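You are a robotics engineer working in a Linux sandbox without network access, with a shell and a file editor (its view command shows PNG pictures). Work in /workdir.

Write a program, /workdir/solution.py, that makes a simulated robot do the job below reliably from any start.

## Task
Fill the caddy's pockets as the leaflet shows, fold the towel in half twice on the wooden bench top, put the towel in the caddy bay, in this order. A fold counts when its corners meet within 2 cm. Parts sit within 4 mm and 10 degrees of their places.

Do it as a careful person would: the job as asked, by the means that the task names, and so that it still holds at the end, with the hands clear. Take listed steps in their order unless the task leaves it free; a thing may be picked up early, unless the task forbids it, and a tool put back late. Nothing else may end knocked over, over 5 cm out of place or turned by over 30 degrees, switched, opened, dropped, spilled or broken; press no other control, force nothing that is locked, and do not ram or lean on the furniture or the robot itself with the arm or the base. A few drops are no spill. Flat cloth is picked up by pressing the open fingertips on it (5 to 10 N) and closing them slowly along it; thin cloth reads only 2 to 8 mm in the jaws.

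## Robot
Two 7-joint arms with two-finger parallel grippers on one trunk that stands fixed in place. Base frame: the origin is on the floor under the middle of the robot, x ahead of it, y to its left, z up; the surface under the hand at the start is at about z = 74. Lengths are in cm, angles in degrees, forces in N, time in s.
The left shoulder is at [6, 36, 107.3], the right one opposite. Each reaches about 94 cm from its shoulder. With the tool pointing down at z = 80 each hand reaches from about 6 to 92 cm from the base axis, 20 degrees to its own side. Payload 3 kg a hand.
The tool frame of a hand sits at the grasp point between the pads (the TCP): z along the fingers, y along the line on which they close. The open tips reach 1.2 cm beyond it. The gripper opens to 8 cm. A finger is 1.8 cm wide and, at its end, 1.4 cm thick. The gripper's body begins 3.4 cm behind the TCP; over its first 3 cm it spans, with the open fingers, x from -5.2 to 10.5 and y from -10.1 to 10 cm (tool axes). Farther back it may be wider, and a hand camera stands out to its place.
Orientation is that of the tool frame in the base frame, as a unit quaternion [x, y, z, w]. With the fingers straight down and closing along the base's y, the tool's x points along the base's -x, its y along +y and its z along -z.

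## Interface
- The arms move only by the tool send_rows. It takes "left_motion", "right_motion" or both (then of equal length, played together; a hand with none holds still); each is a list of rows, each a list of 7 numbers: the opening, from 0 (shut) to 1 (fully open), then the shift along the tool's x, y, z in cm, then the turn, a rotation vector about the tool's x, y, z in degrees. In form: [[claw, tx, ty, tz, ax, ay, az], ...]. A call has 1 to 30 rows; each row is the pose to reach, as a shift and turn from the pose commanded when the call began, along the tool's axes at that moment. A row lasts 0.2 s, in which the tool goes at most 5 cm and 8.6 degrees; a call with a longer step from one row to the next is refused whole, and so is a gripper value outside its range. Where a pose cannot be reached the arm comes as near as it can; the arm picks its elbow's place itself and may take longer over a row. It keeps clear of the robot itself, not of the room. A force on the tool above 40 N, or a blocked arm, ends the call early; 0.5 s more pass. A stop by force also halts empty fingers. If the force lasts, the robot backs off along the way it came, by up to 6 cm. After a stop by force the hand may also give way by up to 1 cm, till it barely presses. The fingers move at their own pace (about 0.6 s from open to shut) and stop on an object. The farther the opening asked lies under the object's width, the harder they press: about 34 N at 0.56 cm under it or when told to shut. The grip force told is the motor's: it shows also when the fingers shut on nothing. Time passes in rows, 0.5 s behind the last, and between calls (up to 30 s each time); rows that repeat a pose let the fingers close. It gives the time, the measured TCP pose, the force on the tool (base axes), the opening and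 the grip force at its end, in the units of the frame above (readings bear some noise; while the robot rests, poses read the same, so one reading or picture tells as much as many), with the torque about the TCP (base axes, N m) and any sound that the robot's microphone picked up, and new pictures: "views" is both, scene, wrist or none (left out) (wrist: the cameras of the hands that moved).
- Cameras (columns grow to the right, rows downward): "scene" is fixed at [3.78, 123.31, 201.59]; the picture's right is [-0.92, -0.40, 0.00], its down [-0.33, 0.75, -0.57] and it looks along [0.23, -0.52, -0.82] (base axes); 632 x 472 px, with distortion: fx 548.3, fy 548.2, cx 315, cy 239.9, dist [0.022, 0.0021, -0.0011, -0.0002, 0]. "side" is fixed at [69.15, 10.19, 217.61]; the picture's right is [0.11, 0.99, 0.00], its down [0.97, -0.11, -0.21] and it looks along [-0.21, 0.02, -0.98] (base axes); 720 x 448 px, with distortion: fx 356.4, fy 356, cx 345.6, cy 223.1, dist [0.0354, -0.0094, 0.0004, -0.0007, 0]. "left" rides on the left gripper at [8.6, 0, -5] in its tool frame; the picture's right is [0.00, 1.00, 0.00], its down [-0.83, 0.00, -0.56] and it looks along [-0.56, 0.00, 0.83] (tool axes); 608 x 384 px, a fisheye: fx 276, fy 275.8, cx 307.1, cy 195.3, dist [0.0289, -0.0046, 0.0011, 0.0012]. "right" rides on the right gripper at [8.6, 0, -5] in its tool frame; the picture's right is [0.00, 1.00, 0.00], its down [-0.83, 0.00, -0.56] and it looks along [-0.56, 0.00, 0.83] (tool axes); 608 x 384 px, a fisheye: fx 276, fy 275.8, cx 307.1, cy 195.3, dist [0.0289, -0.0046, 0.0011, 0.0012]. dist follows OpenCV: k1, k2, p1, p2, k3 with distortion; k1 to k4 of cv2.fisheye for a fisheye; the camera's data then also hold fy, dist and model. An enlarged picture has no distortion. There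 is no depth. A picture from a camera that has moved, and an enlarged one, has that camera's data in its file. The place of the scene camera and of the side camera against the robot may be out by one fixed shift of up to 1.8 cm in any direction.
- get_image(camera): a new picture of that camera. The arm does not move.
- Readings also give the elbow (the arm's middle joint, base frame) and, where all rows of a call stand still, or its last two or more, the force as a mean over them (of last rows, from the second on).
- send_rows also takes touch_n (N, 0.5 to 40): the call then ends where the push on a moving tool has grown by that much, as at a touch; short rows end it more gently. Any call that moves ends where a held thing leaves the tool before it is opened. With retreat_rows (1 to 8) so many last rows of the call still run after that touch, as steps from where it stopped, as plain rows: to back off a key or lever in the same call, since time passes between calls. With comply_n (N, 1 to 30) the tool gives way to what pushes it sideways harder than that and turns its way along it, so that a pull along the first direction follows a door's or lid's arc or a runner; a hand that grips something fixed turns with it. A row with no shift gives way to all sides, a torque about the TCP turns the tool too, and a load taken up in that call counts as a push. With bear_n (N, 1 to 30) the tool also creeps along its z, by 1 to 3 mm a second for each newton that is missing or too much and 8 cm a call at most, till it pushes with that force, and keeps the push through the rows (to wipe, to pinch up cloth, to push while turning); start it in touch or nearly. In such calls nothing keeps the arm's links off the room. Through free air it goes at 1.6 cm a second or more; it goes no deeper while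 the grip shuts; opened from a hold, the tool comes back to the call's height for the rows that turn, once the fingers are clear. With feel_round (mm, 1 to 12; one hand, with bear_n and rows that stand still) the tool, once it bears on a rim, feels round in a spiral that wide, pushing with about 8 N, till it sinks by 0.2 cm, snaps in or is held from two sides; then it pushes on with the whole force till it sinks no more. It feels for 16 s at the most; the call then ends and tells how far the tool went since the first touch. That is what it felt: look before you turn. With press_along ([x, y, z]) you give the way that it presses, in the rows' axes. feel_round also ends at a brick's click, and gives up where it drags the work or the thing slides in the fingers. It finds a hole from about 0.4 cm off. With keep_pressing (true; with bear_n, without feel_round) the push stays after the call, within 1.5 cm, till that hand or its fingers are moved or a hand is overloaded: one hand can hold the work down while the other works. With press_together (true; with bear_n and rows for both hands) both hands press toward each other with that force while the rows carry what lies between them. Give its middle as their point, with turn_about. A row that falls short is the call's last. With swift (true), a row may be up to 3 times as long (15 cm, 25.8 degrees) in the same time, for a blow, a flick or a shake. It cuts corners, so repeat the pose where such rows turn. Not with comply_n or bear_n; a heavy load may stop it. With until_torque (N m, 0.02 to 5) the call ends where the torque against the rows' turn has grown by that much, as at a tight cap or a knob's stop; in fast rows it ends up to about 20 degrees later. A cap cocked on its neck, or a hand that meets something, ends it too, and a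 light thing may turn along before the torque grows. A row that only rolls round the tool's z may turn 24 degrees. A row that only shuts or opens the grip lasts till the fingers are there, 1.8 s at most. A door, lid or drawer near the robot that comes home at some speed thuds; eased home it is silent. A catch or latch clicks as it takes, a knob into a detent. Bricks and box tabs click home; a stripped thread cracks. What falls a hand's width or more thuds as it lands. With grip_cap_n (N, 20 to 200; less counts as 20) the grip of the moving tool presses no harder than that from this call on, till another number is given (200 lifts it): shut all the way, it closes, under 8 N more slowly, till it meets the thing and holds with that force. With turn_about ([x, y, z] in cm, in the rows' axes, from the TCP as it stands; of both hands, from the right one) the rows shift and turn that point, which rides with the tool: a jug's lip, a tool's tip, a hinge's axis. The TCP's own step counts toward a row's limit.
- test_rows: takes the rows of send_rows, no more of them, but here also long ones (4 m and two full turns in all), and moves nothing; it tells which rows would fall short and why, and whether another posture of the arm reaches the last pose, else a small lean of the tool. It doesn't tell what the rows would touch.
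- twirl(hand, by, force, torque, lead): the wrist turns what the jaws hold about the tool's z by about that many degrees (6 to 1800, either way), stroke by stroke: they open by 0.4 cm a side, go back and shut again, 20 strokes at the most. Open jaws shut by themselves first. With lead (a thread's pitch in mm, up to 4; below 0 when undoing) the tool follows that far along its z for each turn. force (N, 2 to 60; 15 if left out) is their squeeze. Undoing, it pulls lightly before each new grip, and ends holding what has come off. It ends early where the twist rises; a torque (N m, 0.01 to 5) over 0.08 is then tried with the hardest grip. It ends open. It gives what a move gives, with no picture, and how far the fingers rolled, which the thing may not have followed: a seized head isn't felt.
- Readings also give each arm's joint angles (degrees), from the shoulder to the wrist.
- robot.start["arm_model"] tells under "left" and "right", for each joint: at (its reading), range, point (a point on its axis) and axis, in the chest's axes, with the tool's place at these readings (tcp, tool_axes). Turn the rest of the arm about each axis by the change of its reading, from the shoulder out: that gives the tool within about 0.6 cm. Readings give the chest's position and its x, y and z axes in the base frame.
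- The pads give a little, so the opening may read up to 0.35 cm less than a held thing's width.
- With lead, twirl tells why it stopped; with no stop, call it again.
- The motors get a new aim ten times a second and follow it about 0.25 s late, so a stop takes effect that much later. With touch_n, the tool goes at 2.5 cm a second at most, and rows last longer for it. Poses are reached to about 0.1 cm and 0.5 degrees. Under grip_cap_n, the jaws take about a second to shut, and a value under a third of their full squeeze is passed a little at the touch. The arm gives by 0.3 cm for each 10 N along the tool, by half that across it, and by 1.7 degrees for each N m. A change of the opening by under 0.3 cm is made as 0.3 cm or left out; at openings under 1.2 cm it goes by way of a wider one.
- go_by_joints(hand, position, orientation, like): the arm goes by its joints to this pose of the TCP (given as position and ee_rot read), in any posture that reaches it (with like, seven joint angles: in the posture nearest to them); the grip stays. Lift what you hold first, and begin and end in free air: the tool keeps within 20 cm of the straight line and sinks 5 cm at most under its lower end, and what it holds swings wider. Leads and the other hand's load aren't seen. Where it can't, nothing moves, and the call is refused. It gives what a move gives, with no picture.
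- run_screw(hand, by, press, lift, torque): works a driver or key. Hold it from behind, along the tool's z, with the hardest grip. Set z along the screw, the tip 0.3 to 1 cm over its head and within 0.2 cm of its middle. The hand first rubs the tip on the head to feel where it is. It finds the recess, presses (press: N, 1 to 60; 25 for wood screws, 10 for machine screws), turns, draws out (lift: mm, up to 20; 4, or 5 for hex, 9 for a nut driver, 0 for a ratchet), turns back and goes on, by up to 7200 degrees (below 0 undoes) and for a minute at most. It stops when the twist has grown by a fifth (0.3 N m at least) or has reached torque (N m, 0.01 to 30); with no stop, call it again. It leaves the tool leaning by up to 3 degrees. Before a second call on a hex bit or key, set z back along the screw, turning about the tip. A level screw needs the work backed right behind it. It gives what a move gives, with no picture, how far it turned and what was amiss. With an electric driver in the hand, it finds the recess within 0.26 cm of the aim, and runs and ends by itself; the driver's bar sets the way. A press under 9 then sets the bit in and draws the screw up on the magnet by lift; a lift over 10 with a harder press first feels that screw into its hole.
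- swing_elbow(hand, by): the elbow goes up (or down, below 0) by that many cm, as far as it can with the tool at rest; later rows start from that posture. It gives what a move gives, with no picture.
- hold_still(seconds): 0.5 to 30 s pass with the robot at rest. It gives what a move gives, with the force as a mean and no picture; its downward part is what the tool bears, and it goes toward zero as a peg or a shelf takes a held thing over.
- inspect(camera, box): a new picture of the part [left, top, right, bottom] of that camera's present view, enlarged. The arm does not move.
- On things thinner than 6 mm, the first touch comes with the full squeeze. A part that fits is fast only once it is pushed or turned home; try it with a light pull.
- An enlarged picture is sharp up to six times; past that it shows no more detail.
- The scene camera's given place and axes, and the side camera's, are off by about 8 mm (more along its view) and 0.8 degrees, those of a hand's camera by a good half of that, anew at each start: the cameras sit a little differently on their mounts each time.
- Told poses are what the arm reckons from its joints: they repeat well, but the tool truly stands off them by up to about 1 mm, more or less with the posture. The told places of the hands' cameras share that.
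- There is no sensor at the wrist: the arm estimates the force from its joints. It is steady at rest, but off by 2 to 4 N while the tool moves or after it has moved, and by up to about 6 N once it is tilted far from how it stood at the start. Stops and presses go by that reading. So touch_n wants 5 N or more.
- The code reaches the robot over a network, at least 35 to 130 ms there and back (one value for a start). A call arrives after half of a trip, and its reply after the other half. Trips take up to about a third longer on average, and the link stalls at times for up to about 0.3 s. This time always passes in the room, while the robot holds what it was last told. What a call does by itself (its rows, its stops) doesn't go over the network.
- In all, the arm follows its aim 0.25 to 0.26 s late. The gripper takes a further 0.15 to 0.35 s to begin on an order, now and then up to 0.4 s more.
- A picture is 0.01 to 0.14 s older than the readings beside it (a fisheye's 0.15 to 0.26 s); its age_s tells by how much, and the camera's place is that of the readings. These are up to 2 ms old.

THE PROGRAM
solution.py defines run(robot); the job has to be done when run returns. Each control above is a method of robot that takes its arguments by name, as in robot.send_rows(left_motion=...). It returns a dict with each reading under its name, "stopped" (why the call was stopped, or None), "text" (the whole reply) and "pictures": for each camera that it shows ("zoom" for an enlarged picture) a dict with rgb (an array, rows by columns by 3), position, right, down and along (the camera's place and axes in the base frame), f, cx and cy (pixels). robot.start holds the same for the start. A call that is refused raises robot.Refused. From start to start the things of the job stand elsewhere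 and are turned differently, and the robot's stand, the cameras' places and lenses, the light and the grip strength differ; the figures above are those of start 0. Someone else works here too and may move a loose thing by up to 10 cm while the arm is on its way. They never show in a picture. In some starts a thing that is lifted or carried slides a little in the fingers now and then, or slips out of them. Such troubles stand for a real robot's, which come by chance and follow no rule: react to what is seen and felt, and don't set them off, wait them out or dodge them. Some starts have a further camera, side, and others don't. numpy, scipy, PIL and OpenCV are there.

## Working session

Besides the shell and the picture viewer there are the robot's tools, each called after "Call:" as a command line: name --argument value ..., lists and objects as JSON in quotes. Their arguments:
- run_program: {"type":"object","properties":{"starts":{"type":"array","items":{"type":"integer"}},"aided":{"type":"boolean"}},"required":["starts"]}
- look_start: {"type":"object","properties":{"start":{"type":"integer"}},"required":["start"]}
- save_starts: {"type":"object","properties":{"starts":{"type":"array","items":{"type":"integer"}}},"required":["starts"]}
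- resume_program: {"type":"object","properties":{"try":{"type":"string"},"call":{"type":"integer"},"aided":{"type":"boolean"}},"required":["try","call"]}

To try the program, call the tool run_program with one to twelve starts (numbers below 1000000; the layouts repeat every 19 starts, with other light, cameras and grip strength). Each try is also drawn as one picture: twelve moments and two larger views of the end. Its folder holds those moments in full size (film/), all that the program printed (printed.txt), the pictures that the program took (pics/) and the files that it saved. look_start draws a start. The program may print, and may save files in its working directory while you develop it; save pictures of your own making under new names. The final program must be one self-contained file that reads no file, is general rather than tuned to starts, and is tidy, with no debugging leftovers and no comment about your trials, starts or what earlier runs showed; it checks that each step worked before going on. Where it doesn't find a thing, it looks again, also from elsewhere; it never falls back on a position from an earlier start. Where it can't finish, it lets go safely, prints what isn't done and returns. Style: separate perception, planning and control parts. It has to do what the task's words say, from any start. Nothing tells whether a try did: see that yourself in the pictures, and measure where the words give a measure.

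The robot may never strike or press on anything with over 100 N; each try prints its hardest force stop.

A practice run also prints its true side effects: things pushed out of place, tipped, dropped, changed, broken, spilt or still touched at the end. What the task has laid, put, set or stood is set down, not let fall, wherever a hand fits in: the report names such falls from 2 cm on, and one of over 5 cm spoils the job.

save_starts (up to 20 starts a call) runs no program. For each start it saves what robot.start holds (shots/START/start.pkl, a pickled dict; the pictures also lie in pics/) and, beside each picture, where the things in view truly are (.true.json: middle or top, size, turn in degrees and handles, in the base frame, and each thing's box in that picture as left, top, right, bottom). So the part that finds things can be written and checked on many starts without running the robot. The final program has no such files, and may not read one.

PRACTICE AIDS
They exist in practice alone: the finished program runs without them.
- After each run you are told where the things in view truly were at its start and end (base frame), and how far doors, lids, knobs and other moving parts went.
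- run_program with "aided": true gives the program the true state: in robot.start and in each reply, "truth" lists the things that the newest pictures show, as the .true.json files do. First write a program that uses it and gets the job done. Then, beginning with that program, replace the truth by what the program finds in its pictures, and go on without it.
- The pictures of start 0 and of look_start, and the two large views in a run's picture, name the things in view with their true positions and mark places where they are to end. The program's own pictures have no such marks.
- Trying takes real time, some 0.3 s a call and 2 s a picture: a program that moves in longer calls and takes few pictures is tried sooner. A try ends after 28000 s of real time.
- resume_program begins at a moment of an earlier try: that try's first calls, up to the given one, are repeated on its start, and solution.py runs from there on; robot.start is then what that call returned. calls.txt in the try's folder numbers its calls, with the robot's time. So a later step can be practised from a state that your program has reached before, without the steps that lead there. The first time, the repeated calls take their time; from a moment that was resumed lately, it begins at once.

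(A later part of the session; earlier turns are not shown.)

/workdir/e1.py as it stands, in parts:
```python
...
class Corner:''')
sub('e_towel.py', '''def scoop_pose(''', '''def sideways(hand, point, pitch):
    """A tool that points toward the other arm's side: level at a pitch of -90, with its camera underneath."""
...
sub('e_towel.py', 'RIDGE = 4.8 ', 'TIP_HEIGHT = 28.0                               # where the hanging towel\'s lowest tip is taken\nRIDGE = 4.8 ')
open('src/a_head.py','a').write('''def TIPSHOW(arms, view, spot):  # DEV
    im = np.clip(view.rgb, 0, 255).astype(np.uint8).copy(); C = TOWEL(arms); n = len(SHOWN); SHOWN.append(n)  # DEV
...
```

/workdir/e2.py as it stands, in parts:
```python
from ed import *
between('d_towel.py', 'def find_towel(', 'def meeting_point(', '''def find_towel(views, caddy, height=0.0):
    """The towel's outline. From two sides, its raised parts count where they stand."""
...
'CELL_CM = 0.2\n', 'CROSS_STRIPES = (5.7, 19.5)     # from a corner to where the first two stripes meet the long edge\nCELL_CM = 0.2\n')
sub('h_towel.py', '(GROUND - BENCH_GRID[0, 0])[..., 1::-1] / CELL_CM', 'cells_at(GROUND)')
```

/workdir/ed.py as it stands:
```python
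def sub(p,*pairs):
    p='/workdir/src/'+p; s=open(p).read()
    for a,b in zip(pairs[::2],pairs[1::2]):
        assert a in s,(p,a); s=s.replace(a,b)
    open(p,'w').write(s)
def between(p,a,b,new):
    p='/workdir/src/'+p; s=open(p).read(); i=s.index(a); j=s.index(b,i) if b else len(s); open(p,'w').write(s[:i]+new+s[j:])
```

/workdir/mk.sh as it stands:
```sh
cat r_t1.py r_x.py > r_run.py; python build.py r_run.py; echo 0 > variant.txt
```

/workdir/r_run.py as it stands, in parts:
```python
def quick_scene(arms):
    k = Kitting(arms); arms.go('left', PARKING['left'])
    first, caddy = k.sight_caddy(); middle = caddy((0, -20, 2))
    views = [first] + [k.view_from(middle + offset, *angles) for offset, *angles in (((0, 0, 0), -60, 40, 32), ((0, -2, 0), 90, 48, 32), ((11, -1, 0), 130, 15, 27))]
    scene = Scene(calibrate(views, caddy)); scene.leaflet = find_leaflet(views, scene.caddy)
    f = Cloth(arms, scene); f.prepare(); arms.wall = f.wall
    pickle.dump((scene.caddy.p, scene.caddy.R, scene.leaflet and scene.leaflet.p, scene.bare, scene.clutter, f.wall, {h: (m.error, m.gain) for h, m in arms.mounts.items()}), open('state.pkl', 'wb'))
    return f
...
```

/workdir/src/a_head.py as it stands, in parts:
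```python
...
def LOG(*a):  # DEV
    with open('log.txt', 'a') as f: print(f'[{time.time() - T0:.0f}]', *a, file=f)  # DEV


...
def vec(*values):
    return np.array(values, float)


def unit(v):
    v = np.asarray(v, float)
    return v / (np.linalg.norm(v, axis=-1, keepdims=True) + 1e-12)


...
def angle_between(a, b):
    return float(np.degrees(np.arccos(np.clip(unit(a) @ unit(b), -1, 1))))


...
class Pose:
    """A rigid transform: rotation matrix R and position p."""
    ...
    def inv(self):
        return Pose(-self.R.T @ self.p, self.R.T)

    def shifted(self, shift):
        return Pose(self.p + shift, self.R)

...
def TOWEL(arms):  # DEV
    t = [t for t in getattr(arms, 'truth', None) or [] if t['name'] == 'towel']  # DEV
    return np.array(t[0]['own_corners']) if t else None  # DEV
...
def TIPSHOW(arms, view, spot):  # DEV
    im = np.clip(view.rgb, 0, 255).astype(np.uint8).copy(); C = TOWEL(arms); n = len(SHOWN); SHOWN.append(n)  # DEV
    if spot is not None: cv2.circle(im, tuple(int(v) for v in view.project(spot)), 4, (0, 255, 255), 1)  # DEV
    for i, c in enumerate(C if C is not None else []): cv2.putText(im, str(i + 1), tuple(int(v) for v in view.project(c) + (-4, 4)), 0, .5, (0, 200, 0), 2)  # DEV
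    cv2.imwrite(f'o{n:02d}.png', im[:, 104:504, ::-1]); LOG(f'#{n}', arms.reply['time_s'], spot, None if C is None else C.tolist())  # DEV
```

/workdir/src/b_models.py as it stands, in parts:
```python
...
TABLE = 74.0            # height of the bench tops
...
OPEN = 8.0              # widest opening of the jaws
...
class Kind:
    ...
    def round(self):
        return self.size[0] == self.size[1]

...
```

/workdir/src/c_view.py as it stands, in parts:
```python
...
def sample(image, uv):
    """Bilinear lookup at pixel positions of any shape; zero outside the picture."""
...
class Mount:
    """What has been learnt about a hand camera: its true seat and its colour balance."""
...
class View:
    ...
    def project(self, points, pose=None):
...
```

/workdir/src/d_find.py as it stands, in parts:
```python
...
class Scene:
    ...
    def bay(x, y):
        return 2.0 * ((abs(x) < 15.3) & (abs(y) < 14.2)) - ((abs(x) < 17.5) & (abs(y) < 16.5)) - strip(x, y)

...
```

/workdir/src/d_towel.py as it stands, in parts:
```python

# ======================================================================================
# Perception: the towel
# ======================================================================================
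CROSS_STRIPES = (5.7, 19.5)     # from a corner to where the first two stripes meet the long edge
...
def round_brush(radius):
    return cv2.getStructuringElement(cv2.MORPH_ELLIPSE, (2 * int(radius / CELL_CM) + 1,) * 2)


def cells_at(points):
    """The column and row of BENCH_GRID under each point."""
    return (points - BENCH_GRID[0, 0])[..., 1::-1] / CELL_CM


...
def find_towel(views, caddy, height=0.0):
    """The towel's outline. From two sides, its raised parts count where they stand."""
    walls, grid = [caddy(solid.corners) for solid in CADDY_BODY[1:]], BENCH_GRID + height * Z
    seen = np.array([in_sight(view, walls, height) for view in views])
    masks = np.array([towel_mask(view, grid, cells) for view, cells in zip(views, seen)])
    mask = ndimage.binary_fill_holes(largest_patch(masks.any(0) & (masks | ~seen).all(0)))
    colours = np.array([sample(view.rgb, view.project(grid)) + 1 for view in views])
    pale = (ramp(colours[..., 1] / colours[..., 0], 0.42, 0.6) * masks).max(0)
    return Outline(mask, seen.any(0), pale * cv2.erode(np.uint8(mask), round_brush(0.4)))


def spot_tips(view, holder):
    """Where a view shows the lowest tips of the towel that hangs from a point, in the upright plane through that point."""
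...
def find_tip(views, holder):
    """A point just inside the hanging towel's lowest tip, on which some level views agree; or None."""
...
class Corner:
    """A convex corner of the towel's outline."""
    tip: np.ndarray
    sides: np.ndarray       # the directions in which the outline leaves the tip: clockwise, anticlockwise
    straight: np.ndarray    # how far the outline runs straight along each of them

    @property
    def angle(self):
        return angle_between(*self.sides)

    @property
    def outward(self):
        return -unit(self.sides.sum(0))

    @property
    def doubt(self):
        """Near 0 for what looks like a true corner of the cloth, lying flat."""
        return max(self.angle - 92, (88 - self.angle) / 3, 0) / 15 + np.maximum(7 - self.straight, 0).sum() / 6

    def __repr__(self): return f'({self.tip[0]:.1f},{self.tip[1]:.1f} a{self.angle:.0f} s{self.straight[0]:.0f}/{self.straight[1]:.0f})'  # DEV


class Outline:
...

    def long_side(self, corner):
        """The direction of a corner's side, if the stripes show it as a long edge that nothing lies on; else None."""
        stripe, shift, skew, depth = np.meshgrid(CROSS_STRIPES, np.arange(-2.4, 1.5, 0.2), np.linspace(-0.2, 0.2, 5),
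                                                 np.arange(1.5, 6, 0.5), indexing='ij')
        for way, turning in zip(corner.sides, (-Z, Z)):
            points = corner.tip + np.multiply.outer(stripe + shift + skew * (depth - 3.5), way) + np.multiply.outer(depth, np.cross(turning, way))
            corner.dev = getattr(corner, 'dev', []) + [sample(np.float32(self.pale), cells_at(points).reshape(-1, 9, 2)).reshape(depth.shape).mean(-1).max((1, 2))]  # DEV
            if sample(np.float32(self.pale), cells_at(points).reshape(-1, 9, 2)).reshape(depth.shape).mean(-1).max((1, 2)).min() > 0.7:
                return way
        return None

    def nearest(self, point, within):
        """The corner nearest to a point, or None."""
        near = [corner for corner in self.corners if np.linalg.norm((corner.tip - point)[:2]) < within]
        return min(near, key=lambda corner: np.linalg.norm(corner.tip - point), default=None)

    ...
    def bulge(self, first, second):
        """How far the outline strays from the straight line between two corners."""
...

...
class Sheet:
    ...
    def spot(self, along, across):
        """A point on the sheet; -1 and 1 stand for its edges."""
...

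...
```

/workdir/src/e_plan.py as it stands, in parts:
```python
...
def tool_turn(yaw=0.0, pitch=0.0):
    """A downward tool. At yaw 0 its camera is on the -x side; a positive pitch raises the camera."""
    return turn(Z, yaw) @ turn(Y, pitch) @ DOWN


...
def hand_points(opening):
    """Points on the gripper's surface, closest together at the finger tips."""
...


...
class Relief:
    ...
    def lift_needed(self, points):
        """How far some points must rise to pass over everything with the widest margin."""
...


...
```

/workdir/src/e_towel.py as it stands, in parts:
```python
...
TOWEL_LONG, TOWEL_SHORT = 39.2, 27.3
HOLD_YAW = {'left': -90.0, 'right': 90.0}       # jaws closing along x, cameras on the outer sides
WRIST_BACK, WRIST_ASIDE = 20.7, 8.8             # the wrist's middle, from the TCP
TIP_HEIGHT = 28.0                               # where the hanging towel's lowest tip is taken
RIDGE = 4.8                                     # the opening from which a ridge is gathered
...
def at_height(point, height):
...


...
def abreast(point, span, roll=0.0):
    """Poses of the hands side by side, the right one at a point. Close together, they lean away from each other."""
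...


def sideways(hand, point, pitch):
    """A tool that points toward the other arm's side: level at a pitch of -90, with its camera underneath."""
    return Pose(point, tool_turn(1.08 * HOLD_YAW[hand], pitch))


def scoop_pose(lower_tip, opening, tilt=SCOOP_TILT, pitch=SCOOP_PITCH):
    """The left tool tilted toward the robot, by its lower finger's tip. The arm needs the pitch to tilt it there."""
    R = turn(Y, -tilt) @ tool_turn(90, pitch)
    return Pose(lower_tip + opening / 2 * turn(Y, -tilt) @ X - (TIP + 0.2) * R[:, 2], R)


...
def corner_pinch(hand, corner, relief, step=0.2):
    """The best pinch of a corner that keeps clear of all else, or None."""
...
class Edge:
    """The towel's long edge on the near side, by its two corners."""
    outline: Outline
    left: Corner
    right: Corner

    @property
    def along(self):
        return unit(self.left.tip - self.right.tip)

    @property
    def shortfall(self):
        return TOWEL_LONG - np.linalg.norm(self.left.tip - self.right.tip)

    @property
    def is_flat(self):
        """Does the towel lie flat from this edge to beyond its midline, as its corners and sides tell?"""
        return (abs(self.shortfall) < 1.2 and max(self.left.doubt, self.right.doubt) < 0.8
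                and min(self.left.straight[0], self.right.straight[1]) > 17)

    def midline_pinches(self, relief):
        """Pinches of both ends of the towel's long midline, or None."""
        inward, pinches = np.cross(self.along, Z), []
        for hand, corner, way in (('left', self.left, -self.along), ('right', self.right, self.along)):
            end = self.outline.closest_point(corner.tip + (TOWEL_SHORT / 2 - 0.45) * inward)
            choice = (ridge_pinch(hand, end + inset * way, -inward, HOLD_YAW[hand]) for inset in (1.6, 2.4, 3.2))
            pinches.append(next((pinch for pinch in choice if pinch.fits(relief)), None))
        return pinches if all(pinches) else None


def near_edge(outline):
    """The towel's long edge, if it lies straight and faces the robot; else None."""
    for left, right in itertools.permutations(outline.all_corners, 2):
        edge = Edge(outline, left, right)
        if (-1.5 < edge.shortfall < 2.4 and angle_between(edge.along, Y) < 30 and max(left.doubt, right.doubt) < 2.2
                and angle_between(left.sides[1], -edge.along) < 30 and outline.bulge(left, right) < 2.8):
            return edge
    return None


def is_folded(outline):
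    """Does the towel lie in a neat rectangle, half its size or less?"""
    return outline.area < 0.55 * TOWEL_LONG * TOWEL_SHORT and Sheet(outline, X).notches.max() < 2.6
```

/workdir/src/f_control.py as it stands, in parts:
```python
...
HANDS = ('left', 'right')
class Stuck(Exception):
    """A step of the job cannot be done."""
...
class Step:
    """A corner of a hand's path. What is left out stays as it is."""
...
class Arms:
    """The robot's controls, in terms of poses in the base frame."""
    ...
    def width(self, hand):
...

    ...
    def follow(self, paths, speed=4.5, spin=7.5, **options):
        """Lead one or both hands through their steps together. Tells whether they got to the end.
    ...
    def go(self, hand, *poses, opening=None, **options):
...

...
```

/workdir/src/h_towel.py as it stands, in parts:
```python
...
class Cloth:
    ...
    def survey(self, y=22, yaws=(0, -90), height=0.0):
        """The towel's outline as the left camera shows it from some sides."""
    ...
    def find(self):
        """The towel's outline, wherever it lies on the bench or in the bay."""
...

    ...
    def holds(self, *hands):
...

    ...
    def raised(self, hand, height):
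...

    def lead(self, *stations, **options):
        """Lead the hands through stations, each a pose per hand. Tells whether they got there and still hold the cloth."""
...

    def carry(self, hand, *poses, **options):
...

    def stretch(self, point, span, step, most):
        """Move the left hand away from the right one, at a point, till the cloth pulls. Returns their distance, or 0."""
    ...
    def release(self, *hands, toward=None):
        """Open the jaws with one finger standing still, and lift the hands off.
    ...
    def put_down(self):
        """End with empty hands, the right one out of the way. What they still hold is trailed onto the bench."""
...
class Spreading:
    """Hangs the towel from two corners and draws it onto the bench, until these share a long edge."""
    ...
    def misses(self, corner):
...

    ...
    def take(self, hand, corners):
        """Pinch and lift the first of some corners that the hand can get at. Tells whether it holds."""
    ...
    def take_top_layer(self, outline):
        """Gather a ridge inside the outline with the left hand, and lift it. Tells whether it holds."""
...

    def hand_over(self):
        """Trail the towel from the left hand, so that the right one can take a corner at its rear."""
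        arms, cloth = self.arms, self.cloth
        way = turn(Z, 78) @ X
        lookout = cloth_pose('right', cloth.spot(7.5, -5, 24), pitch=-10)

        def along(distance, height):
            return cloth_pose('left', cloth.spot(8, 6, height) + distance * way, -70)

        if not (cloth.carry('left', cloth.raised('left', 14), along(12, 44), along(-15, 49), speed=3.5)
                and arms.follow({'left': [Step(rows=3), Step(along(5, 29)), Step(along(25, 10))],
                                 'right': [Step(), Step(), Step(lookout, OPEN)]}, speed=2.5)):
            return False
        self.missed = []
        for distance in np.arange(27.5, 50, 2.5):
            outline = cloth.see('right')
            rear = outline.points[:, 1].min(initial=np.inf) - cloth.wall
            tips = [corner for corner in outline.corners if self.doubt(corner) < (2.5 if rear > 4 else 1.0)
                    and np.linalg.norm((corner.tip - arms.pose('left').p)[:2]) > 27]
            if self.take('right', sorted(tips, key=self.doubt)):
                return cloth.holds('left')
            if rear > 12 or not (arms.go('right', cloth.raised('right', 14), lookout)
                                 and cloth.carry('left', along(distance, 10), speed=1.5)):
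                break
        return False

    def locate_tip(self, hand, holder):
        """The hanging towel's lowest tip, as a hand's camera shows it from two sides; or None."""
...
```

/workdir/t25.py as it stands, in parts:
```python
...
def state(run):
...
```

View /workdir/v/m.png

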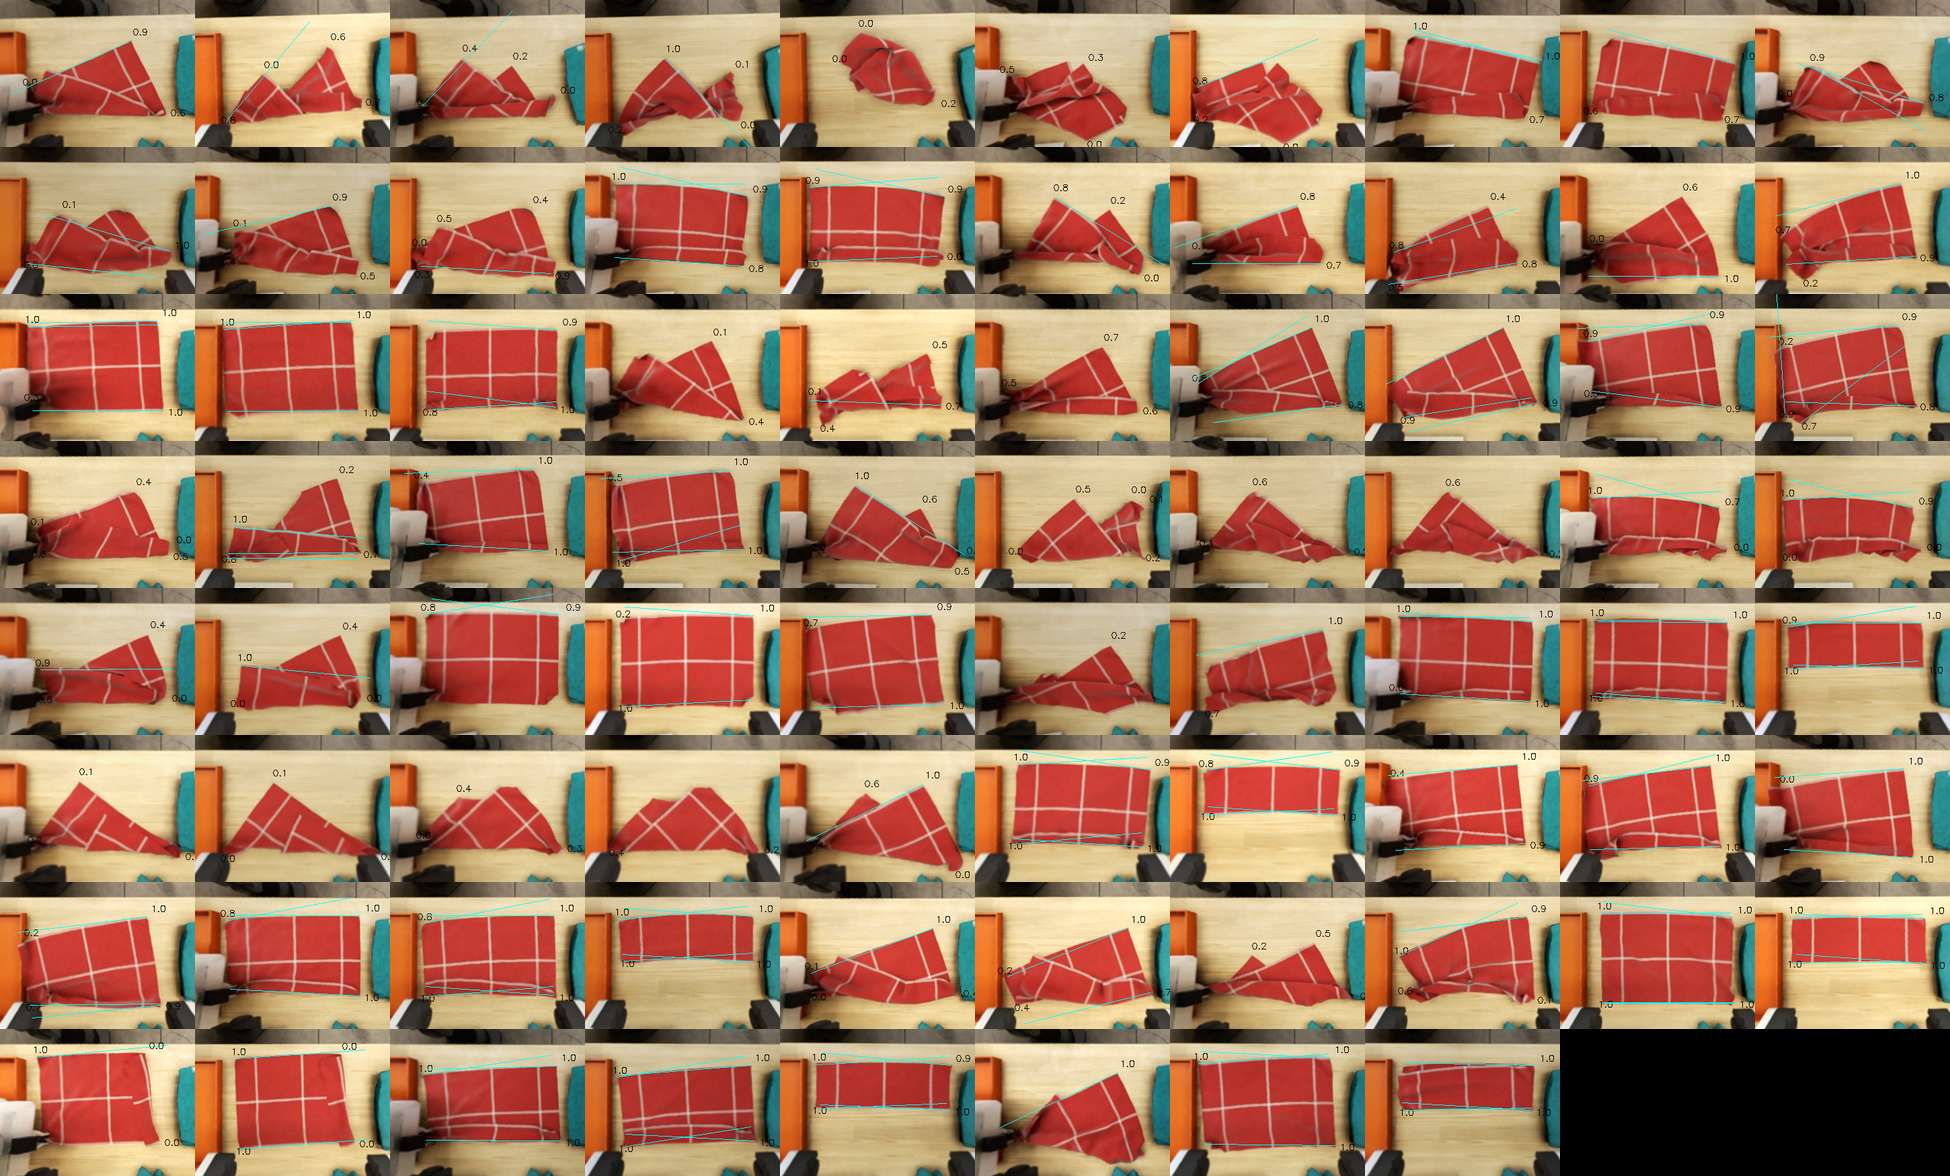

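```bash
cd /workdir; cat > e3.py <<'E'
from ed import *
between('d_towel.py', '    def long_side(', '    def nearest(', '''    def long_side(self, corner):
        """The direction of a corner's side, if the stripes show it as a long edge that nothing lies on; else None."""
        stripe, shift, skew, depth = np.meshgrid(CROSS_STRIPES, np.arange(-2.8, 1.5, 0.2), np.linspace(-0.24, 0.24, 7),
                                                 np.arange(1.5, 6, 0.5), indexing='ij')
        along = (stripe + shift + skew * (depth - 3.5))[..., None]
        for way, turning in zip(corner.sides, (-Z, Z)):
            pale = sample(self.pale, cells_at(corner.tip + along * way + depth[..., None] * np.cross(turning, way)))
            if pale.mean(-1).max((1, 2)).min() > 0.75:
                return way
        return None

''')
sub('d_towel.py', 'pale * cv2.erode(np.uint8(mask), round_brush(0.4)))', 'np.float32(pale * cv2.erode(np.uint8(mask), round_brush(0.4))))')
between('e_towel.py', 'def sideways(', 'def scoop_pose(', '''def sideways(hand, point, pitch, swing=0.0):
    """A tool that points toward the other arm's side, swung so far toward the robot. At a pitch of -90 it is level."""
    return Pose(point, tool_turn(HOLD_YAW[hand] * (1 + swing / 90), pitch))


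''')
between('e_towel.py', '''    @property
    def shortfall(self):''', '    def midline_pinches', '''    @property
    def is_flat(self):
        """Does the towel lie flat from this edge to beyond its midline, as its corners and sides tell?"""
        left, right = self.left, self.right
        return (abs(TOWEL_LONG - 0.1 - np.linalg.norm(left.tip - right.tip)) < 1.3 and max(left.doubt, right.doubt) < 0.8
                and min(left.straight[0], right.straight[1]) > 17 and angle_between(self.along, Y) < 30
                and angle_between(left.sides[1], -self.along) < 30 and self.outline.bulge(left, right) < 2.8)

''')
between('e_towel.py', 'def near_edge(', 'def is_folded(', '''def flat_edge(outline):
    """The near edge of the towel, if it lies flat; else None."""
    edges = (Edge(outline, *pair) for pair in itertools.permutations(outline.all_corners, 2))
    return next((edge for edge in edges if edge.is_flat and outline.area > 0.55 * TOWEL_LONG * TOWEL_SHORT), None)


def leads_to(outline, corner, point):
    """Does a long edge, with nothing lying on it, lead from a corner to a point?"""
    span = (point - corner.tip) * (1, 1, 0)
    way = outline.long_side(corner) if corner.doubt < 2.3 and 32 < np.linalg.norm(span) < 41.5 else None
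    return way is not None and angle_between(way, span) < 17


def long_edges(outline):
    """The long edges by whose corners the towel would hang open, the most promising first."""
    edges = [Edge(outline, left, right) for left, right in itertools.permutations(outline.all_corners, 2)
             if left.tip[1] > right.tip[1] + 24 and (leads_to(outline, left, right.tip) or leads_to(outline, right, left.tip))]
    return sorted(edges, key=lambda edge: edge.left.doubt + edge.right.doubt + (edge.left.tip[0] + edge.right.tip[0]) / 50)


''')
sub('e_towel.py', '''"""The towel's long edge on the near side, by its two corners."""''', '''"""A long edge of the towel, by its two corners."""''',
    'TIP_HEIGHT = 28.0 ', 'TIP_HEIGHT = 30.0 ')
between('h_towel.py', '    def hand_over(self):', '''# ======================================================================================
# The job, last steps''', '''    def locate_tip(self, hand, holder, swing):
        """Let the towel hang from one hand before the other one's camera. Returns where its lowest tip is, or None."""
        arms, cloth = self.arms, self.cloth
        top = cloth.spot(14, min(-4, 20 - cloth.wall), TIP_HEIGHT + 42)
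        lookout = sideways(hand, at_height(top, TIP_HEIGHT + 5), -62, 20)
        lookout = lookout.shifted(-20 * unit(lookout.R[:, 2] * (1, 1, 0)))

        def look(aside):
            arms.follow({hand: [Step(lookout @ Pose(aside * Y), OPEN), Step(rows=2)]})
            view = arms.look(hand)
            TIPSHOW(arms, view, spot_tips(view, top))  # DEV
            return view

        if not cloth.carry(holder, cloth.raised(holder, 54), sideways(holder, top, -55, swing), speed=3.5):
            return None
        lowest = min([spot[2] for spot in spot_tips(look(0), top)], default=0)
        top = top - Z * max(lowest - TABLE - TIP_HEIGHT, 0)
        if not cloth.carry(holder, sideways(holder, top, -55, swing), speed=2):
            return None
        return find_tip([look(aside) for aside in (0, 9, -9)], top)

    def take_tip(self, hand, tip):
        """Clamp a hanging tip from below. Tells whether the hand holds it."""
        arms, pose = self.arms, sideways(hand, tip, -100, 20)
        if arms.go(hand, pose @ Pose((4, 0, -10))) and arms.go(hand, pose @ Pose((4, 0, 0)), pose, speed=2):
            arms.follow({hand: [Step(opening=0.0, rows=5), Step(rows=2)]})
        TIPSHOW(arms, arms.look(hand), [tip])  # DEV
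        LOG('took', hand, arms.width(hand), 'length %.1f' % max(np.linalg.norm(tip - arms.pose(h).p) for h in HANDS), min((np.round(pose.inv()(c), 1).tolist() for c in TOWEL(arms)), key=np.linalg.norm) if TOWEL(arms) is not None else '')  # DEV
        if self.cloth.holds(hand):
            return True
        arms.follow({hand: [Step(opening=OPEN, rows=2), Step(pose @ Pose((4, 0, 0))), Step(pose @ Pose((4, 0, -12)))]}, speed=3)
        return False

    def hang_by_diagonal(self):
        """Pass the towel from hand to hand by its lowest tip, until they hold opposite corners. Tells whether they do."""
        arms, cloth = self.arms, self.cloth
        holder, hand = HANDS
        for attempt in range(6):
            tip = self.locate_tip(hand, holder, -30 * (attempt % 2))
            if not cloth.holds(holder):
                return False
            if tip is None or not self.take_tip(hand, tip):
                continue
            length = np.linalg.norm(tip - arms.pose(holder).p)
            if length > 39 or attempt > 3:
                return True
            point = at_height(tip, 54)
            if not cloth.lead({'right': sideways('right', point, -45), 'left': sideways('left', point + 0.8 * length * Y, -45)}, speed=3):
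                return False
            arms.follow({holder: [Step(opening=OPEN, rows=3), Step(rows=2), Step(arms.pose(holder) @ Pose(-12 * Z))]})
            holder, hand = hand, holder
        return False

    def lay(self):
        """Stretch the towel and draw it over the bench's near edge till it lies, with both hands low on its far side.

        Returns how far the hands are apart, or 0. By its diagonal, the towel is laid with its right tip over the bay.
        """
        arms, cloth, start = self.arms, self.cloth, self.cloth.spot(8.5, 0, 34)
        span = np.clip(np.linalg.norm(arms.pose('left').p - arms.pose('right').p) - 2, 23, 42)
        if not cloth.lead({hand: cloth.raised(hand, 12) for hand in HANDS}, abreast(start, span), speed=4):
            return 0.0
        span = cloth.stretch(start, span, 1.2, 45)
        if span < 28:
            return 0.0
        y = 38 - span if span > DIAGONAL else 22 - span / 2

        def at(x, height, roll=0):
            return abreast(cloth.spot(x, y, height), span, roll)

        end = {hand: pose.shifted(Z * max(cloth.relief.lift_needed(pose(hand_points(0))) - 0.4, 3 * (pose.p[1] < cloth.wall)))
               for hand, pose in at(27.5, 2).items()}
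        cloth.lead(at(7.5, 30), at(-1.5, 27, 12), at(-1.5, 15, 12), speed=3.5)
        return span * (cloth.holds(*HANDS) and cloth.lead(at(11.5, 7), end, speed=2.5))

    def lay_out(self):
        """Lay the towel out from both hands. If it lies folded along its diagonal, go on with the long edge that is on top."""
        cloth, span = self.cloth, self.lay()
        if span > DIAGONAL:
            cloth.release('left', toward=X)
            outline = cloth.survey(22, yaws=(-90,))
            partners = [corner for corner in outline.corners if leads_to(outline, corner, self.arms.pose('right').p)]
            LOG('choice', partners)  # DEV
            if not self.take('left', sorted(partners, key=self.doubt)):
                return cloth.release('right', toward=X)
            span = self.lay()
        if span:
            cloth.release(*HANDS, toward=X)

    def takeable(self, edge):
        return all(self.misses(corner) < 2 and corner_pinch(hand, corner, self.cloth.relief)
                   for hand, corner in zip(HANDS, (edge.left, edge.right)))

    def run(self, lay_again=False):
        """Spread the towel out and return the pinches for its first fold."""
        cloth, lays = self.cloth, 0
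        for count in range(1, 21):
            outline = cloth.find()
            edge = flat_edge(outline)
            pinches = edge and not lay_again and edge.midline_pinches(cloth.relief)
            if pinches:
                return pinches
            edge = next(filter(self.takeable, long_edges(outline)), None)
            LOG('round', self.arms.reply['time_s'], edge and (edge.left, edge.right), len(long_edges(outline)))  # DEV
            lays = lays + 1 if edge and lays < 3 and not is_folded(outline) else 0
            if lays:
                if self.take('right', [edge.right]) and self.take('left', [edge.left]):
                    self.lay_out()
                elif cloth.holds('right'):
                    cloth.release('right')
            else:
                corners = [] if is_folded(outline) or count % 5 == 0 else sorted(outline.corners, key=self.doubt)
                if (self.take('left', corners) or self.take_top_layer(outline)) and self.hang_by_diagonal():
                    self.missed = []
                    self.lay_out()
            cloth.put_down()
            lay_again = False
        raise Stuck('the towel could not be spread out')


''')
sub('e_towel.py', 'TIP_HEIGHT = 30.0 ', 'DIAGONAL = 40.5                                 # hands farther apart than this hold opposite corners\nTIP_HEIGHT = 30.0 ')
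sub('a_head.py', "if spot is not None: cv2.circle(im, tuple(int(v) for v in view.project(spot)), 4, (0, 255, 255), 1)", "for s in spot: cv2.circle(im, tuple(int(v) for v in view.project(s)), 5, (0, 255, 255), 2)")
E
python e3.py; cat > r_x.py <<'E'
def run(robot):
    arms = Arms(robot); cloth = quick_scene(arms); cloth.cap = 290
    s = Spreading(cloth)
    try:
        pinches = s.run(); LOG('SPREAD', arms.reply['time_s'])
    except Stuck as e: LOG('STUCK', e)
    except Exception: LOG(__import__('traceback').format_exc())
E
sh mk.sh; cat > t30.py <<'E'
exec(open('t25.py').read().split("if __name__")[0])
caddy,wall,m=state('095_start57')
for run,top in (('095_start57',vec(46.5,19.2,147)),('095_start58',vec(46.5,19.2,147)),('095_start74',vec(46.5,19.2,147))):
    f=sorted(glob.glob(f'runs/{run}/pics/*_right.png')); print(f[:3])
    v=view(f[1] if f[0].endswith('000_right.png') else f[0],Mount()); t=time.time(); print(spot_tips(v,top),time.time()-t)
E
python t30.py
```

```text
2534 lines
['runs/095_start57/pics/000_right.png', 'runs/095_start57/pics/003_right.png', 'runs/095_start57/pics/006_right.png']
[array([40.57, 21.25, 88.63])] 0.08959341049194336
['runs/095_start58/pics/000_right.png', 'runs/095_start58/pics/003_right.png', 'runs/095_start58/pics/006_right.png']
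[] 0.08062028884887695
['runs/095_start74/pics/000_right.png', 'runs/095_start74/pics/003_right.png', 'runs/095_start74/pics/006_right.png']
[] 0.08406257629394531
```

```bash
cd /workdir; cat > t30.py <<'E'
exec(open('t25.py').read().split("if __name__")[0])
for run,top in (('095_start57',vec(46.5,19.2,147)),('095_start58',vec(46.5,19.2,147)),('095_start74',vec(46.5,19.2,147)),('095_start65',vec(46.5,9.2,147))):
    for f in sorted(glob.glob(f'runs/{run}/pics/*t.png')):
        v=view(f,Mount())
        if abs(v.tool.R[2,2]+.342)<.02 and v.tool.p[2]<112: print(f,v.tool.p,spot_tips(v,top))
E
python t30.py; grep "^\[[0-9]*\] #\(2\|8\) " runs/095_start{57,58,74,65}/log.txt | cut -c1-200
```

```text
runs/095_start57/pics/043_right.png [ 49.47  -4.65 110.  ] [array([ 47.3 ,  19.3 , 106.47])]
runs/095_start57/pics/063_left.png [ 49.32  43.11 110.09] [array([ 41.09,  19.85, 107.61]), array([ 37.12,  20.32, 109.67])]
runs/095_start58/pics/044_right.png [ 49.56  -4.56 110.07] [array([ 40.47,  18.43, 107.52])]
runs/095_start74/pics/044_right.png [ 49.52  -4.77 110.12] [array([ 49.4 ,  19.56, 105.46])]
runs/095_start74/pics/064_left.png [ 49.34  43.15 110.09] [array([ 45.29,  19.34, 108.67])]
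runs/095_start74/pics/083_right.png [ 49.36  -4.6  110.08] [array([ 45.34,  19.06, 107.9 ])]
runs/095_start65/pics/043_right.png [ 49.41 -14.59 110.03] [array([ 41.7 ,   8.6 , 121.02]), array([ 49.33,   9.55, 118.47])]
runs/095_start65/pics/063_left.png [ 49.51  33.16 109.99] [array([ 47.96,   9.02, 116.15]), array([ 40.21,   9.99, 118.29])]
runs/095_start65/pics/083_right.png [ 49.53 -14.69 110.06] [array([ 41.56,   8.58, 107.  ])]
runs/095_start57/log.txt:[133] #2 70.7 [ 47.23  19.34 106.3 ] [[46.3, 14.3, 114.6], [47.1, 19.1, 104.9], [45.5, 20.9, 122.5], [46.3, 18.0, 146.4]]
runs/095_start57/log.txt:[207] #8 95.6 [ 41.35  19.86 107.74] [[45.8, 19.6, 123.0], [46.5, 18.6, 146.2], [49.9, 17.2, 114.8], [43.7, 26.9, 105.9]]
runs/095_start58/log.txt:[125] #2 66.7 [ 40.23  18.49 107.05] [[47.4, 17.0, 115.0], [42.5, 12.1, 105.2], [43.4, 21.6, 122.6], [46.3, 19.1, 146.2]]
runs/095_start58/log.txt:[219] #8 97.5 [[46.8, 12.1, 76.3], [51.9, -4.7, 76.7], [49.3, 4.4, 76.8], [44.9, 14.7, 74.7]] area 147 [(55.1,9.9 a142 s4/7), (51.7,15.7 a114 s7/7), (45.5,15.1 a138 s6/3)]
runs/095_start74/log.txt:[133] #2 71.3 [ 49.34  19.6  105.61] [[44.1, 14.0, 113.4], [49.1, 20.5, 103.9], [46.4, 20.7, 122.0], [46.2, 18.3, 146.3]]
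runs/095_start74/log.txt:[213] #8 98.1 [ 44.49  19.42 108.34] [[49.3, 25.3, 126.0], [46.3, 19.1, 145.4], [48.4, 17.3, 113.9], [46.7, 28.0, 106.0]]
runs/095_start65/log.txt:[150] #2 72.5 [ 49.09   9.59 118.63] [[46.5, 7.8, 144.6], [43.8, 12.4, 136.2], [43.6, 1.1, 115.3], [50.2, 10.4, 117.8]]
runs/095_start65/log.txt:[248] #8 99.6 [ 46.8    9.21 115.4 ] [[49.4, 10.6, 112.7], [46.0, 7.4, 114.6], [46.6, 10.5, 143.2], [46.5, 9.5, 146.4]]
```

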